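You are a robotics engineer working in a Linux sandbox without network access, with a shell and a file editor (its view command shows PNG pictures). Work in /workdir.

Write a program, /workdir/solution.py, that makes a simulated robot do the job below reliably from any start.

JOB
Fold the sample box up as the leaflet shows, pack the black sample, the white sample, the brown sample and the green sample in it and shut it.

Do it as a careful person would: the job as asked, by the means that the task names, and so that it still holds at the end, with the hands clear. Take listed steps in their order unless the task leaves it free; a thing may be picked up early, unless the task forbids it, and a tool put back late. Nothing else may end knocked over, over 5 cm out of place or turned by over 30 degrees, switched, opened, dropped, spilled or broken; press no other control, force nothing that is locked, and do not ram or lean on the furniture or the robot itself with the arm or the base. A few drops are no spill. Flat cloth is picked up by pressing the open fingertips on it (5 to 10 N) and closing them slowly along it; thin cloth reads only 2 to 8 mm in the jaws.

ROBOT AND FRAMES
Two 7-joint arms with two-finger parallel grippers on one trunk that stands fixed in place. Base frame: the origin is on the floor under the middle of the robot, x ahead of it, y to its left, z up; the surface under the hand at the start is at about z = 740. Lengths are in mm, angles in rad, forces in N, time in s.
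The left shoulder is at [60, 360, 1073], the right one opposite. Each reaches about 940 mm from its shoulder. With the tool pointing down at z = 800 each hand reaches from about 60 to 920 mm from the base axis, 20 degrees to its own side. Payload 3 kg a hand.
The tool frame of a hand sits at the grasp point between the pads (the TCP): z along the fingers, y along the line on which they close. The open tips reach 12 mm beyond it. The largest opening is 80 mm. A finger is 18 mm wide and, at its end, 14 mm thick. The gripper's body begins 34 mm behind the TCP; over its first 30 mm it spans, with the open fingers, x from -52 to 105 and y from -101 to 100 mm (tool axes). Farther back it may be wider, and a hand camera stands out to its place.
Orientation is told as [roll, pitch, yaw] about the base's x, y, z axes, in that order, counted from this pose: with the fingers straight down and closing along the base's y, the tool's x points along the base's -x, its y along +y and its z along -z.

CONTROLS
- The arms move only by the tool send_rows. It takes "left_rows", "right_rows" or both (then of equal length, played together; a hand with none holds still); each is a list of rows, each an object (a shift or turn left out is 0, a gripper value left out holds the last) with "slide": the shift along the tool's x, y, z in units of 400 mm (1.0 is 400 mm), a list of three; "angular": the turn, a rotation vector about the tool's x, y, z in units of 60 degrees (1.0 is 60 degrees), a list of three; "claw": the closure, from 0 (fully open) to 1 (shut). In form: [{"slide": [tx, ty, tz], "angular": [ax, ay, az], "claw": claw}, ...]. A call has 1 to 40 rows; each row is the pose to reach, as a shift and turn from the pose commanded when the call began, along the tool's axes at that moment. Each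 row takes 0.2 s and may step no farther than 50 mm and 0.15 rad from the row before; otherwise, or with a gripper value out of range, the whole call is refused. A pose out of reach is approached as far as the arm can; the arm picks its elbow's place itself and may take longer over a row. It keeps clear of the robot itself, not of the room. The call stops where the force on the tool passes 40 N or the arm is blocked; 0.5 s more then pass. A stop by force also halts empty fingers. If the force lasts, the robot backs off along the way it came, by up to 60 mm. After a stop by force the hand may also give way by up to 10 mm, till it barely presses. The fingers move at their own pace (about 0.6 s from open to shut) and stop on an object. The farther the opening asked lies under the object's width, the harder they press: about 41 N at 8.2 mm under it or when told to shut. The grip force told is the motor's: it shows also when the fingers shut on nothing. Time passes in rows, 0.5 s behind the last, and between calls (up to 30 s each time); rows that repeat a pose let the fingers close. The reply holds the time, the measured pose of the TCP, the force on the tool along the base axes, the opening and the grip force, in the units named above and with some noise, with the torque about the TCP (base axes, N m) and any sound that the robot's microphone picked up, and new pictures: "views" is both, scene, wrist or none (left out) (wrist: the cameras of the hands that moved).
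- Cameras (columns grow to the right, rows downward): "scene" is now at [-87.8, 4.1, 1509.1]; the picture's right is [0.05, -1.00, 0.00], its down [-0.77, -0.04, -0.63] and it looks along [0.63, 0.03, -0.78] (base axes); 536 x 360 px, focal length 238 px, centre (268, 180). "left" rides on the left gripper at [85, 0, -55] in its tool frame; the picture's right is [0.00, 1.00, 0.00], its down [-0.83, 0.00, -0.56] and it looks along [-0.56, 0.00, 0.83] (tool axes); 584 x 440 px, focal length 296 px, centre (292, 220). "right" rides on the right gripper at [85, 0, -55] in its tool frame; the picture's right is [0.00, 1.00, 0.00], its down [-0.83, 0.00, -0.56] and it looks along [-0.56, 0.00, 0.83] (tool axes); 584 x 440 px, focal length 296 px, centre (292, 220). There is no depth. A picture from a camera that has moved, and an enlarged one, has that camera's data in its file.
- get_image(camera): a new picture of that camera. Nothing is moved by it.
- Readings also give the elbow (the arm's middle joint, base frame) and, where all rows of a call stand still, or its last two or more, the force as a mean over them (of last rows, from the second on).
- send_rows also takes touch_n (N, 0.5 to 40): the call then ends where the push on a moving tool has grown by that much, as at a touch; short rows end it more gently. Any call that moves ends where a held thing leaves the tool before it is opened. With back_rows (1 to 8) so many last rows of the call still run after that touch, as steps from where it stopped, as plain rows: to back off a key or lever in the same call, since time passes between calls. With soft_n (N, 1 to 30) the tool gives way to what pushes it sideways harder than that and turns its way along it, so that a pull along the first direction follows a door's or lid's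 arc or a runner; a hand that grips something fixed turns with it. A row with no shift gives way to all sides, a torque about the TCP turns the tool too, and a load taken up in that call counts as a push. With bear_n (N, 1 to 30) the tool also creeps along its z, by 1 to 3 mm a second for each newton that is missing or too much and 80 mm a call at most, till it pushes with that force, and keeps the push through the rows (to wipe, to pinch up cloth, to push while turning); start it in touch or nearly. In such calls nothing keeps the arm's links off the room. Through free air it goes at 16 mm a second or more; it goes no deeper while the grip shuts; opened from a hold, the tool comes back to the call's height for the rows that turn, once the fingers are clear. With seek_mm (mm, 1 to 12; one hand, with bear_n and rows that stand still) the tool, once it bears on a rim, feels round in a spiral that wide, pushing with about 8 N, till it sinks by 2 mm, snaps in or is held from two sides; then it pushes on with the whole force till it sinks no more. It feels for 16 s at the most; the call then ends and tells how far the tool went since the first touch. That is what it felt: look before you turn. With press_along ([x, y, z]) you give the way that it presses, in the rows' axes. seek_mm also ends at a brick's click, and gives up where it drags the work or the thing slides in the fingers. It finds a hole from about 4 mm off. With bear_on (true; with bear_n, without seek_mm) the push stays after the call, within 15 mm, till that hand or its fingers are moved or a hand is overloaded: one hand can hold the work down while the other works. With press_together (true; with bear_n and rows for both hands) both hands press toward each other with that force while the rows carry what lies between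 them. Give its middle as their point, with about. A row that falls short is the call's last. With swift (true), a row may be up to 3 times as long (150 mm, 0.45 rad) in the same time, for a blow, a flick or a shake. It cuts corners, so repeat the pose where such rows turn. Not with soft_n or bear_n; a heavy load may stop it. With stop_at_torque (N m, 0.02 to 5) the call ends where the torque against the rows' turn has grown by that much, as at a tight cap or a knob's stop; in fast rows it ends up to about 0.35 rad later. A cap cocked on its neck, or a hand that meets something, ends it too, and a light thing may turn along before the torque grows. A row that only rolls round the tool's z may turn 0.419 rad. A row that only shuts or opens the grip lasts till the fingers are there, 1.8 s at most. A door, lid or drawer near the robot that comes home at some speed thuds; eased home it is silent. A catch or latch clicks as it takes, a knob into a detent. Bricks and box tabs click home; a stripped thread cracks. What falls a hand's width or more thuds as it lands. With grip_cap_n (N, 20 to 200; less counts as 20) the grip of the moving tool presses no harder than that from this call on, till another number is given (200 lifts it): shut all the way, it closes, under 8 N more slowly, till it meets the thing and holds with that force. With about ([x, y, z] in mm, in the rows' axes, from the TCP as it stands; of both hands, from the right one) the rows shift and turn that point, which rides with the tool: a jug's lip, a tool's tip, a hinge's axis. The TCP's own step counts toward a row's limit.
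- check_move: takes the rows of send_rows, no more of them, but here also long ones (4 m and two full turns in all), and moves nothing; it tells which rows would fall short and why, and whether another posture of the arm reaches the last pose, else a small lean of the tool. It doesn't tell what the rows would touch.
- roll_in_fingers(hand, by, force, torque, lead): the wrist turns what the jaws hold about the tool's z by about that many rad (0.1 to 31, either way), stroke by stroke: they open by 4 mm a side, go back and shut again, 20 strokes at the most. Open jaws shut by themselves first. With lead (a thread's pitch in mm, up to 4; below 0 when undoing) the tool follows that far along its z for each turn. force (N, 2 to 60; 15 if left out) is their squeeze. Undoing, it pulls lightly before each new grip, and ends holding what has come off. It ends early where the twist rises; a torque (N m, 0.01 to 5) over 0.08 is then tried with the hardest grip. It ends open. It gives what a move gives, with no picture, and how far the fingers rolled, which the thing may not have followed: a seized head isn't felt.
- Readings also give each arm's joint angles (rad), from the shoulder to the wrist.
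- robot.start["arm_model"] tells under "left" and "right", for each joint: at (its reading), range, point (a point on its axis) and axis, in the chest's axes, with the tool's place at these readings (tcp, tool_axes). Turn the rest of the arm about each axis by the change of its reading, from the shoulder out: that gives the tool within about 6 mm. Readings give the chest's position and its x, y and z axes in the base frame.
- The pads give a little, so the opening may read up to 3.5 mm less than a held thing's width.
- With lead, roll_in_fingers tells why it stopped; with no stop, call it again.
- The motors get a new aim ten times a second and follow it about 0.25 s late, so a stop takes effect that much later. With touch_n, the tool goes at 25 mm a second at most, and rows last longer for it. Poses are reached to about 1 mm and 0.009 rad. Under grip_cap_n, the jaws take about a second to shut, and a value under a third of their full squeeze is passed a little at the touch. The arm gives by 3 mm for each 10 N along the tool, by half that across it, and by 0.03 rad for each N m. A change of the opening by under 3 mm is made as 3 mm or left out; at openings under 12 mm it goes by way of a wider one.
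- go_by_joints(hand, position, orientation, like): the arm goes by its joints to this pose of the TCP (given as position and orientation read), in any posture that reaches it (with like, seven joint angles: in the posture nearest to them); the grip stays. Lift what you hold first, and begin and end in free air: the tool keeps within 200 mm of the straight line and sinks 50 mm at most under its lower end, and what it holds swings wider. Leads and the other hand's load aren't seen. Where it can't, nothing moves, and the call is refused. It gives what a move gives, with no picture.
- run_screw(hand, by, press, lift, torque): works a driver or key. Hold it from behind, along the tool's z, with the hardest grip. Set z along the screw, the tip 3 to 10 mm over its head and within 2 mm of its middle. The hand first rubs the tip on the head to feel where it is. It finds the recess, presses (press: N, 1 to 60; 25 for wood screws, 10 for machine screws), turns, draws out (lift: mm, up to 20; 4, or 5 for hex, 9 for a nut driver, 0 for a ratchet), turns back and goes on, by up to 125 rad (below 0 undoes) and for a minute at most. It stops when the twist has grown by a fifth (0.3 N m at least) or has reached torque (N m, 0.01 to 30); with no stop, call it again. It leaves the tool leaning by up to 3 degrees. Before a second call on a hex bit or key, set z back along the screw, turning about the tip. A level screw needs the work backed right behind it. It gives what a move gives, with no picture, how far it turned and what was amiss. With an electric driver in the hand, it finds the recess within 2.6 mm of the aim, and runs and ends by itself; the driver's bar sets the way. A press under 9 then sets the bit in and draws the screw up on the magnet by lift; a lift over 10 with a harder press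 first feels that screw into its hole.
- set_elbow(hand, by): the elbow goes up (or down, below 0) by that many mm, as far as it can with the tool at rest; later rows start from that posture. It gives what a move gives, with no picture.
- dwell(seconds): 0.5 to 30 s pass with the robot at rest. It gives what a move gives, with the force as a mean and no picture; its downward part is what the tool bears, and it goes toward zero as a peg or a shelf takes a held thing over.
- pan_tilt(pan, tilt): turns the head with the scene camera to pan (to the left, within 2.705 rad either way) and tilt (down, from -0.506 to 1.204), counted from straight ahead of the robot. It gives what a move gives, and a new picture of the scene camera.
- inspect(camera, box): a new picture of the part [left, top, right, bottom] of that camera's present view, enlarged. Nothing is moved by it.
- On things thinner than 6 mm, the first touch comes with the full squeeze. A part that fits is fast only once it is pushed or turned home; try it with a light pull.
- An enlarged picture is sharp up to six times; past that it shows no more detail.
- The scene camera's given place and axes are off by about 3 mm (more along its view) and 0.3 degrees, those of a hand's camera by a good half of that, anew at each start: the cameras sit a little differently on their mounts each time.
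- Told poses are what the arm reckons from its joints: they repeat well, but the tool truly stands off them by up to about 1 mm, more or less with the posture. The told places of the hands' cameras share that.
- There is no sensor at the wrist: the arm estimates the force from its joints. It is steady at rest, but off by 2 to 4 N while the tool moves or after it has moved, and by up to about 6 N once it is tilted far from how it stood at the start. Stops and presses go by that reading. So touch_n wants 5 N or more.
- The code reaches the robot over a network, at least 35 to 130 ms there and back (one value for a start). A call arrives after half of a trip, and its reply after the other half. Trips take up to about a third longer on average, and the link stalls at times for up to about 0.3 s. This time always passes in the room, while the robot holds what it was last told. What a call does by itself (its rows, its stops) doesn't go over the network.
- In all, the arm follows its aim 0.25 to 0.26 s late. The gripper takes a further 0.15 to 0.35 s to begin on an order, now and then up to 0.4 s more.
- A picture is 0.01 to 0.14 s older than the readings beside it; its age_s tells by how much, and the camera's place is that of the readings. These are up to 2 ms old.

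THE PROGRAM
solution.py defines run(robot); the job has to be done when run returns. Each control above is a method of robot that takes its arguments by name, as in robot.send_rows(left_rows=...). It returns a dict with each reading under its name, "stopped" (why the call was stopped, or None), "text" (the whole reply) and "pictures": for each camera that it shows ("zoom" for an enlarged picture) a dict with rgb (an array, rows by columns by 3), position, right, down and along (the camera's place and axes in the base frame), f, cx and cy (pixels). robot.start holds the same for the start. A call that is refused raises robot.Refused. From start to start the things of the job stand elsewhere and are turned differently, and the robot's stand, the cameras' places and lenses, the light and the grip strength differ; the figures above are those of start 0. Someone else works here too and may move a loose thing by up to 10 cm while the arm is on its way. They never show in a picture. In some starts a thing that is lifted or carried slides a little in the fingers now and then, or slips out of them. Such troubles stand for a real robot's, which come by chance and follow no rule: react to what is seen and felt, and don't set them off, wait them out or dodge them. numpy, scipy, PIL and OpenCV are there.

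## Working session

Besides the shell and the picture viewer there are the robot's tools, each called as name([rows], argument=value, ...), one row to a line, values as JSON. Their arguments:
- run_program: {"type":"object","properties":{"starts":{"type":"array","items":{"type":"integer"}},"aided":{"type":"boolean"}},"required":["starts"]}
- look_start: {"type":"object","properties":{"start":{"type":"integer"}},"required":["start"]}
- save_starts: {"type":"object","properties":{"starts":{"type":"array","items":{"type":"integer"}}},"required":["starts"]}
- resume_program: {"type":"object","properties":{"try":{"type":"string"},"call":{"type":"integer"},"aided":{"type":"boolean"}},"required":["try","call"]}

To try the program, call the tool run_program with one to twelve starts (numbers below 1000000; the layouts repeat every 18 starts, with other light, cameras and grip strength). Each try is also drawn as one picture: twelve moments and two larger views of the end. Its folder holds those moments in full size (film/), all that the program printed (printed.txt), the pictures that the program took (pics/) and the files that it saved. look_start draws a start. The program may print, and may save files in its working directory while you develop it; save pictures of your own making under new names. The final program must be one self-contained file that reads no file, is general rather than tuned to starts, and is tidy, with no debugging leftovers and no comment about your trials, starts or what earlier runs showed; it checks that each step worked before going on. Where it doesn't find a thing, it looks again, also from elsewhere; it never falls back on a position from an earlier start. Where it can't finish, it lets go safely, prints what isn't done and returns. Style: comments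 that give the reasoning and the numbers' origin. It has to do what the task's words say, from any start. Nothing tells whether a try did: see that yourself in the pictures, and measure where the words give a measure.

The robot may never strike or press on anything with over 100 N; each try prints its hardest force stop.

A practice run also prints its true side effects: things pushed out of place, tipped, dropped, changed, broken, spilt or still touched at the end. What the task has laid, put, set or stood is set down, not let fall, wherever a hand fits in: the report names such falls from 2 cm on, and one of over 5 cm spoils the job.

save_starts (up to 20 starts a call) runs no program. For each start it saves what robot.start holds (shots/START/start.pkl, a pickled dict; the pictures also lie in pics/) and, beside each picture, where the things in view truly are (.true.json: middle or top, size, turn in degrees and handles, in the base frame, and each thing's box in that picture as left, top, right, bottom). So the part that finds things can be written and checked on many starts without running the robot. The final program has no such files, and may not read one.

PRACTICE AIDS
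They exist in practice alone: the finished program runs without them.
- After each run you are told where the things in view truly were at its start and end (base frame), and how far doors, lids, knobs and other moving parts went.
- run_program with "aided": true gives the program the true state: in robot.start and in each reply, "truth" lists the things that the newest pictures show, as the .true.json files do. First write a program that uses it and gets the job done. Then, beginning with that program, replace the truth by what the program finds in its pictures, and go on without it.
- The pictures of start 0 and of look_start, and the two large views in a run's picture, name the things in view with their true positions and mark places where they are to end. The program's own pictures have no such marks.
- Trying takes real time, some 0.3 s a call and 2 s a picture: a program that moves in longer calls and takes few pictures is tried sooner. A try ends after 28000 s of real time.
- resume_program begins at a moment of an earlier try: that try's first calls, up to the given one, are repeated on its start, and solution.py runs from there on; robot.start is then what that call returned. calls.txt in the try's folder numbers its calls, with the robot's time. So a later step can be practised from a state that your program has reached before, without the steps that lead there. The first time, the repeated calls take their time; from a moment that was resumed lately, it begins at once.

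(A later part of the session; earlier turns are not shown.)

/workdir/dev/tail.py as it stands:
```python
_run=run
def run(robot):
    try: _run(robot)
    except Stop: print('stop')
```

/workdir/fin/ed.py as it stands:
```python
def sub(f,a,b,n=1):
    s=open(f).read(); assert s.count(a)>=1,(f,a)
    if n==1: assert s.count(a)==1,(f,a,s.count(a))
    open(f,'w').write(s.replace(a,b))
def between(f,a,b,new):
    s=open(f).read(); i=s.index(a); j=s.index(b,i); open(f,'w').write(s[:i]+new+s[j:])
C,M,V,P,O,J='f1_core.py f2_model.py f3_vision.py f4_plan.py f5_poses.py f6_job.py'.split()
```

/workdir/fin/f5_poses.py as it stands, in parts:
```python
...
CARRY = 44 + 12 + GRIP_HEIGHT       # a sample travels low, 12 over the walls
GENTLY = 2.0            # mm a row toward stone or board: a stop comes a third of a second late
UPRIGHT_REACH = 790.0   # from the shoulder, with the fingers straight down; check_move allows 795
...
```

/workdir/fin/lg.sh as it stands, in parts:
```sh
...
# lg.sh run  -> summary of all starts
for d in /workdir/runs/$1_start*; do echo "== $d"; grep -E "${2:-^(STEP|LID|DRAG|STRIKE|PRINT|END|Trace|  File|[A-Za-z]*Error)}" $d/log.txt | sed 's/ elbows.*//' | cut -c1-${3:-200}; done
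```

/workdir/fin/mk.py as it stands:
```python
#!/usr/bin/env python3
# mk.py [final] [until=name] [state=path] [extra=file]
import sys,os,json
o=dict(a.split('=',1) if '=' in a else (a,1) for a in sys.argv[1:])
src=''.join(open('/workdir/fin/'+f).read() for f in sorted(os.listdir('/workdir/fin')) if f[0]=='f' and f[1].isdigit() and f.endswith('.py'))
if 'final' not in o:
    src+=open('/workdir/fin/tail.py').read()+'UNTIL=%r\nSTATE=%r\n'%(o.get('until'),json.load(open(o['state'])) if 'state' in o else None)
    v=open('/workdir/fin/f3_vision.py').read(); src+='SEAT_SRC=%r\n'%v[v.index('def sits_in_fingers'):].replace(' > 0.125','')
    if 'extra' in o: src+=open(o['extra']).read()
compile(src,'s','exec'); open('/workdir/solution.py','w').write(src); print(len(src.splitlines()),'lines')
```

View /workdir/pics/m157.png

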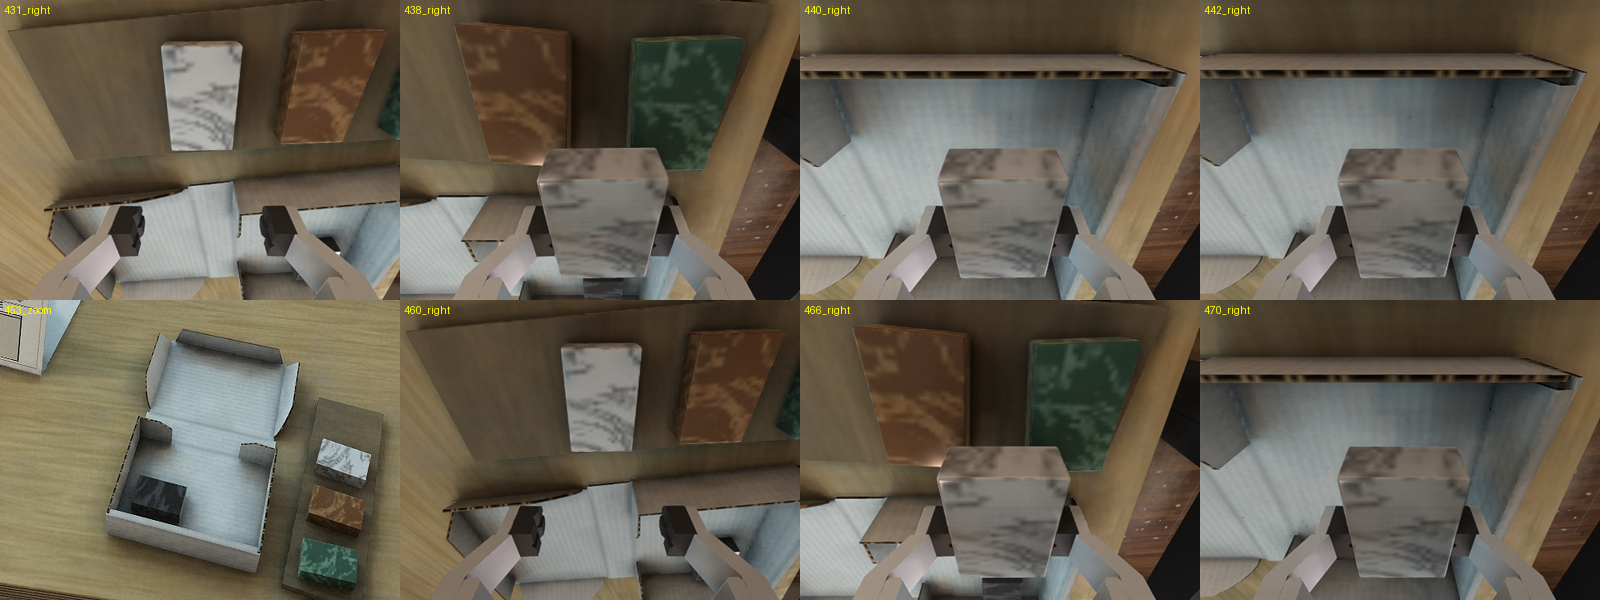

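```bash
cd /workdir/fin; ./mk.py
```

```text
2219 lines
```

run_program(starts=[157], aided=true)

```text
start 157: the program ran to its end; ended at 837 s after 486 calls; force stops 0; side effects: none; picture: runs/118_start157/film.png
truly, at the start (base frame, mm): sample box middle [498.0, 56.0, 741.0], turned -88.0 degrees; sample middle [594.0, -215.0, 762.0], turned 83.0 degrees; sample box inside top [500.0, 56.0, 743.0], turned -88.0 degrees; sample middle [517.0, -201.0, 762.0], turned 76.0 degrees; sample middle [441.0, -187.0, 762.0], turned 78.0 degrees; sample middle [364.0, -173.0, 762.0], turned 85.0 degrees; sample box left back ear middle [595.0, 183.0, 741.0], turned to 0.0 degrees (shut 90.0, open 0.0); sample box back wall middle [601.0, 61.0, 741.0], turned to -0.0 degrees (shut 90.0, open 0.0); sample box left side middle [493.0, 179.0, 741.0], turned to 0.0 degrees (shut 90.0, open 0.0); sample box left lid wing middle [697.0, 178.0, 741.0], turned to 0.0 degrees (shut 90.0, open 0.0); sample box lid middle [699.0, 65.0, 741.0], turned to 0.0 degrees (shut 90.0, open 0.0); sample board middle [479.0, -194.0, 746.0], turned 80.0 degrees; sample box left front ear middle [387.0, 174.0, 741.0], turned to -0.0 degrees (shut 90.0, open 0.0); sample box front wall middle [395.0, 52.0, 741.0], turned to -0.0 degrees (shut 90.0, open 0.0); sample box right back ear middle [606.0, -62.0, 741.0], turned to 0.0 degrees (shut 90.0, open 0.0); sample box right side middle [503.0, -67.0, 741.0], turned to 0.0 degrees (shut 90.0, open 0.0)
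truly, at the end (base frame, mm): sample box inside top [447.0, -5.0, 743.0], turned -75.0 degrees; box leaflet middle [757.0, 466.0, 873.0], turned -100.0 degrees; sample board middle [479.0, -194.0, 746.0], turned 80.0 degrees
truly, parts that move: sample box left back ear turns from 90 (shut) to 0 (open) degrees: 0 at the start, -20.9 to 149.2 on the way, 90 at the end; sample box back wall turns from 90 (shut) to 0 (open) degrees: -0 at the start, -1 to 90.6 on the way, 90.6 at the end; sample box left side turns from 90 (shut) to 0 (open) degrees: 0 at the start, 0 to 143.4 on the way, 89.7 at the end; sample box left lid wing turns from 90 (shut) to 0 (open) degrees: 0 at the start, 0 to 100.1 on the way, 87.5 at the end; sample box lid turns from 90 (shut) to 0 (open) degrees: 0 at the start, 0 to 91.5 on the way, 91.5 at the end; sample box left front ear turns from 90 (shut) to 0 (open) degrees: -0 at the start, -20.9 to 145.8 on the way, 89.5 at the end; sample box front wall turns from 90 (shut) to 0 (open) degrees: -0 at the start, -0 to 90.6 on the way, 89.4 at the end; sample box right back ear turns from 90 (shut) to 0 (open) degrees: 0 at the start, -18.4 to 150.7 on the way, 90.1 at the end
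Trouble with the brown sample: stopped in row 3 (right hand): the held thing left the tool; the commanded pose is now the measured one
Trouble with the brown sample: stopped in row 3 (right hand): the held thing left the tool; the commanded pose is now the measured one
```

```bash
cd /workdir/fin; ./mk.py final; cmp ../solution.py old/final_v5.py && echo restored; cd ../runs; awk '/STEP .*black sample/{p=1} /STEP .*lid/{p=0} p' 118_start157/log.txt | grep -E "touch_n|grip_cap|^STEP|^PRINT|SEAT" | sed 's/(right hand): the force on the tool//; s/ elbows.*//' | cut -c1-170; grep -l "sample: stopped.*limit" */printed.txt; grep -h "limit" */log.txt | grep -E "touch_n': 6" | cut -c1-200 | tail
```

```text
2073 lines
restored
STEP #333 t=584 black sample ['right'] room 15
  #337 594 send_ 19 {'touch_n': 10} R(245.3,85.2,26.9) F(0,0,-0) w59.7  
  #338 595 send_ 3 {'grip_cap_n': 200} R(245.7,85.6,26.6) F(-1,0,0) w45.2  
 SEAT #341 p87 True 0.62
 SEAT #343 p88 True 0.99
  #346 603 send_ 6 {'touch_n': 6} R(-35.1,-20.1,41.9) F(-1,2,-1) w45.2  
  #347 606 send_ 16 {'touch_n': 6} R(-36.2,-20.2,17.5) F(-1,1,-1) w44.9 STOP stopped in row 16  changed by as much as was asked; the commanded pose now  
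STEP #356 t=615 white sample ['right'] room 15
  #360 624 send_ 19 {'touch_n': 10} R(204.4,19.9,25.7) F(-0,-1,0) w60.0  
  #361 626 send_ 3 {'grip_cap_n': 200} R(204.5,19.7,25.6) F(-1,0,0) w45.2  
 SEAT #364 p95 True 0.34
 SEAT #366 p96 True 0.22
  #369 633 send_ 6 {'touch_n': 6} R(36.7,-21.4,40.4) F(-1,1,-2) w45.2  
  #370 636 send_ 16 {'touch_n': 6} R(35.5,-20.1,16.6) F(1,0,0) w44.9 STOP stopped in row 15  changed by as much as was asked; the commanded pose now  
STEP #379 t=644 brown sample ['right'] room 15
  #383 653 send_ 19 {'touch_n': 10} R(179.6,-55.4,26.8) F(0,-0,0) w60.0  
  #384 655 send_ 3 {'grip_cap_n': 200} R(179.6,-55.5,26.9) F(0,0,0) w44.7  
PRINT #385 Trouble with the brown sample: stopped in row 3 (right hand): the held thing left the tool; the commanded pose is now the measured one
STEP #393 t=662 brown sample ['right'] room 15
  #397 672 send_ 19 {'touch_n': 10} R(178.1,-60.9,26.8) F(-1,1,0) w59.7  
  #398 674 send_ 3 {'grip_cap_n': 200} R(178.0,-60.9,26.8) F(-1,1,0) w44.7  
PRINT #399 Trouble with the brown sample: stopped in row 3 (right hand): the held thing left the tool; the commanded pose is now the measured one
STEP #407 t=682 brown sample ['right'] room 15
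  #411 691 send_ 19 {'touch_n': 10} R(174.8,-71.8,44.2) F(-0,1,-1) w60.0 STOP stopped in row 13  changed by as much as was asked; the commanded pose now  
  #416 700 send_ 19 {'touch_n': 10} R(161.7,-46.1,26.4) F(0,1,1) w53.1  
  #417 701 send_ 3 {'grip_cap_n': 200} R(161.7,-46.1,26.4) F(0,1,1) w45.2  
  #420 710 send_ 25 {'touch_n': 6} R(156.2,-43.0,26.4) F(-2,1,1) w45.2 STOP stopped in row 25  changed by as much as was asked; the commanded pose now  
  #426 721 send_ 19 {'touch_n': 10} R(181.1,-55.8,26.8) F(-2,0,0) w60.3  
  #427 723 send_ 3 {'grip_cap_n': 200} R(181.2,-55.7,26.8) F(-2,0,1) w44.7  
 SEAT #430 p113 True 0.58
 SEAT #432 p114 True 0.49
  #435 730 send_ 6 {'touch_n': 6} R(-37.0,46.7,42.1) F(-2,1,-2) w44.7  
  #436 734 send_ 16 {'touch_n': 6} R(-35.9,48.3,18.0) F(-0,-0,-1) w44.7 STOP stopped in row 16  changed by as much as was asked; the commanded pose now  
STEP #444 t=741 green sample ['right'] room 15
  #448 750 send_ 19 {'touch_n': 10} R(134.4,-121.9,26.1) F(-1,0,0) w59.7  
  #449 752 send_ 3 {'grip_cap_n': 200} R(134.5,-121.8,26.3) F(-0,-0,0) w45.2  
 SEAT #452 p121 True 0.21
  #455 757 send_ 6 {'touch_n': 6} R(35.9,47.6,41.9) F(-1,0,-0) w45.2  
  #456 761 send_ 16 {'touch_n': 6} R(35.6,47.9,17.1) F(-2,1,0) w44.9 STOP stopped in row 16  changed by as much as was asked; the commanded pose now  
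060_start12/printed.txt
105_start102/printed.txt
107_start120/printed.txt
110_start112/printed.txt
117_start157/printed.txt
  #480 857 send_ 16 {'touch_n': 6} R(35.4,46.9,18.0) F(1,0,-0) w44.9 STOP stopped in row 16 (right hand): the force on the tool passed its limit at 40 N (the readings are from after th 
```

```bash
cd /workdir; cat > solution.py <<'EOF'
def run(robot):
    s=robot.start
    print(s['stopped'])
    for k in ('t','right_position','right_orientation','right_ft_force','right_ft_torque','right_gripper_width','right_finger_force','right_joint angles'): print(k,s[k])
    print(s['text'][:600])
EOF
```

```text
(no output)
```

resume_program(try="117_start157", call=399)

```text
start 157: the program ran to its end; ended at 679 s after 0 calls; force stops 1, the hardest at 47 N; side effects: stone white is still touched; picture: runs/119_start157/film.png
truly, at the start (base frame, mm): sample box middle [498.0, 56.0, 741.0], turned -88.0 degrees; sample middle [594.0, -215.0, 762.0], turned 83.0 degrees; sample box inside top [500.0, 56.0, 743.0], turned -88.0 degrees; sample middle [517.0, -201.0, 762.0], turned 76.0 degrees; sample middle [441.0, -187.0, 762.0], turned 78.0 degrees; sample middle [364.0, -173.0, 762.0], turned 85.0 degrees; sample box left back ear middle [595.0, 183.0, 741.0], turned to 0.0 degrees (shut 90.0, open 0.0); sample box back wall middle [601.0, 61.0, 741.0], turned to -0.0 degrees (shut 90.0, open 0.0); sample box left side middle [493.0, 179.0, 741.0], turned to 0.0 degrees (shut 90.0, open 0.0); sample box left lid wing middle [697.0, 178.0, 741.0], turned to 0.0 degrees (shut 90.0, open 0.0); sample box lid middle [699.0, 65.0, 741.0], turned to 0.0 degrees (shut 90.0, open 0.0); sample board middle [479.0,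 -194.0, 746.0], turned 80.0 degrees; sample box left front ear middle [387.0, 174.0, 741.0], turned to -0.0 degrees (shut 90.0, open 0.0); sample box front wall middle [395.0, 52.0, 741.0], turned to -0.0 degrees (shut 90.0, open 0.0); sample box right back ear middle [606.0, -62.0, 741.0], turned to 0.0 degrees (shut 90.0, open 0.0); sample box right side middle [503.0, -67.0, 741.0], turned to 0.0 degrees (shut 90.0, open 0.0)
truly, at the end (base frame, mm): sample box middle [445.0, 9.0, 741.0], turned -97.0 degrees; sample middle [430.0, 56.0, 753.0], turned 82.0 degrees; sample box inside top [447.0, 9.0, 743.0], turned -97.0 degrees; sample middle [420.0, -28.0, 753.0], turned 83.0 degrees; sample middle [441.0, -187.0, 762.0], turned 78.0 degrees; sample middle [364.0, -173.0, 762.0], turned 85.0 degrees; sample box inner wall middle [371.0, 19.0, 765.0], turned to 98.6 degrees (shut 90.0, open 0.0); sample box right side middle [432.0, -92.0, 763.0], turned to 88.7 degrees (shut 90.0, open 0.0); sample box front wall middle [364.0, 20.0, 763.0], turned to 89.4 degrees (shut 90.0, open 0.0); sample box wall top middle [367.0, 19.0, 785.0], turned to 80.4 degrees (shut 90.0, open 0.0); sample box right back ear middle [514.0, -78.0, 763.0], turned to 87.1 degrees (shut 90.0, open 0.0); sample box back wall middle [547.0, -4.0, 742.0], turned to 0.0 degrees (shut 90.0, open 0.0); sample box left side middle [458.0, 110.0, 763.0], turned to 89.9 degrees (shut 90.0, open 0.0); sample box left back ear middle [533.0, 75.0, 763.0], turned to 89.0 degrees (shut 90.0, open 0.0); sample board middle [479.0, -194.0, 746.0], turned 80.0 degrees; sample box lid middle [645.0, -17.0, 742.0], turned to -0.0 degrees (shut 90.0, open 0.0)
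truly, parts that move: sample box left back ear turns from 90 (shut) to 0 (open) degrees: 0 at the start, -22.7 to 150.9 on the way, 89 at the end; sample box back wall turns from 90 (shut) to 0 (open) degrees: -0 at the start, -0.9 to 0.2 on the way, 0 at the end; sample box left side turns from 90 (shut) to 0 (open) degrees: 0 at the start, 0 to 144.1 on the way, 89.9 at the end; sample box left lid wing turns from 90 (shut) to 0 (open) degrees: 0 at the start, 0 to 102.4 on the way, 57.8 at the end; sample box lid turns from 90 (shut) to 0 (open) degrees: 0 at the start, 0 to 0.1 on the way, -0 at the end; sample box left front ear turns from 90 (shut) to 0 (open) degrees: -0 at the start, -22.7 to 146.1 on the way, 89.5 at the end; sample box front wall turns from 90 (shut) to 0 (open) degrees: -0 at the start, -0 to 90.6 on the way, 89.4 at the end; sample box right back ear turns from 90 (shut) to 0 (open) degrees: 0 at the start, -16.6 to 149.3 on the way, 87.1 at the end
stopped in row 16 (right hand): the force on the tool passed its limit at 47 N (the readings are from after the stop); the commanded pose is now the measured one
t 678.8
right_position [420.4, -24.0, 757.9]
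right_orientation [0.0, 0.0, 1.44]
right_ft_force [1.8, 2.1, 0.1]
right_ft_torque [-0.06, 0.15, -0.1]
right_gripper_width 44.9
right_finger_force 31.6
right_joint angles [-0.169, 0.74, 0.794, 2.285, -1.094, 0.572, 0.054]
t: 678.8
left_position: [400.0, 560.2, 930.4]
left_orientation: [-0.002, 0.0, -1.047]
left_ft_force: [-0.5, 2.0, -0.3]
left_ft_torque: [-0.23, 0.05, -0.01]
left_gripper_width: 0.0
left_finger_force: 24.2
left_joint angles: [-2.443, 0.667, 1.834, 2.66, -0.867, 0.901, -0.956]
left_elbow: [-24.9, 536.1, 1335.0]
right_position: [420.4, -24.0, 757.9]
right_orientation: [0.0, 0.0, 1.44]
right_ft_force: [1.8, 2.1, 0.1]
right_ft_torque: [-0.06, 0.15, -0.1]
right_gripper_width: 44.9
right_finger_force: 31.6
right_joint angles: [-0.169, 0.74, 0.794, 2.285, -1.094, 0.572, 0.054]
right_elbow: [322.1, -345
```

```bash
cd /workdir/fin; ./mk.py final; cmp ../solution.py old/final_v5.py && echo restored; cd ../runs; for d in 060_start12 105_start102 107_start120 110_start112; do echo $d; grep "limit" $d/printed.txt | cut -c1-140; done
```

```text
2073 lines
restored
060_start12
Trouble with the left side: stopped in row 2 (right hand): the force on the tool passed its limit at 40 N (the readings are from after the s
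Trouble with the green sample: stopped in row 1 (right hand): the force on the tool passed its limit at 40 N (the readings are from after th
105_start102
Trouble with the white sample: stopped in row 12 (right hand): the force on the tool passed its limit at 40 N (the readings are from after t
107_start120
Trouble with the black sample: stopped in row 10 (right hand): the force on the tool passed its limit at 40 N (the readings are from after t
Trouble with the black sample: stopped in row 10 (right hand): the force on the tool passed its limit at 40 N (the readings are from after t
110_start112
Trouble with the green sample: stopped in row 16 (right hand): the force on the tool passed its limit at 40 N (the readings are from after t
```

```bash
cd /workdir/fin; grep -n GENTLY f?_*.py
python3 - <<'EOF'
import sys; sys.path.insert(0,'/workdir/fin')
from ed import *
sub(O,"GENTLY = 2.0            # mm a row toward stone or board: a stop comes a third of a second late",
      "GENTLY = 1.25           # mm a row where stone is met: it does not give, and a stop comes late")
EOF
./mk.py final; python3 lint.py; awk 'length>100' ../solution.py; cp ../solution.py old/final_v6.py
```

```text
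f5_poses.py:111:GENTLY = 2.0            # mm a row toward stone or board: a stop comes a third of a second late
f6_job.py:865:        arms.move({RIGHT: [raised(grip, TABLE + 58), grip]}, step=GENTLY, touch_n=10)
f6_job.py:928:        self.arms.move({side: way + [Pose(vec(*point[:2], lowest), axes)]}, step=GENTLY, touch_n=6,
2073 lines
unused run
undefined set()
```

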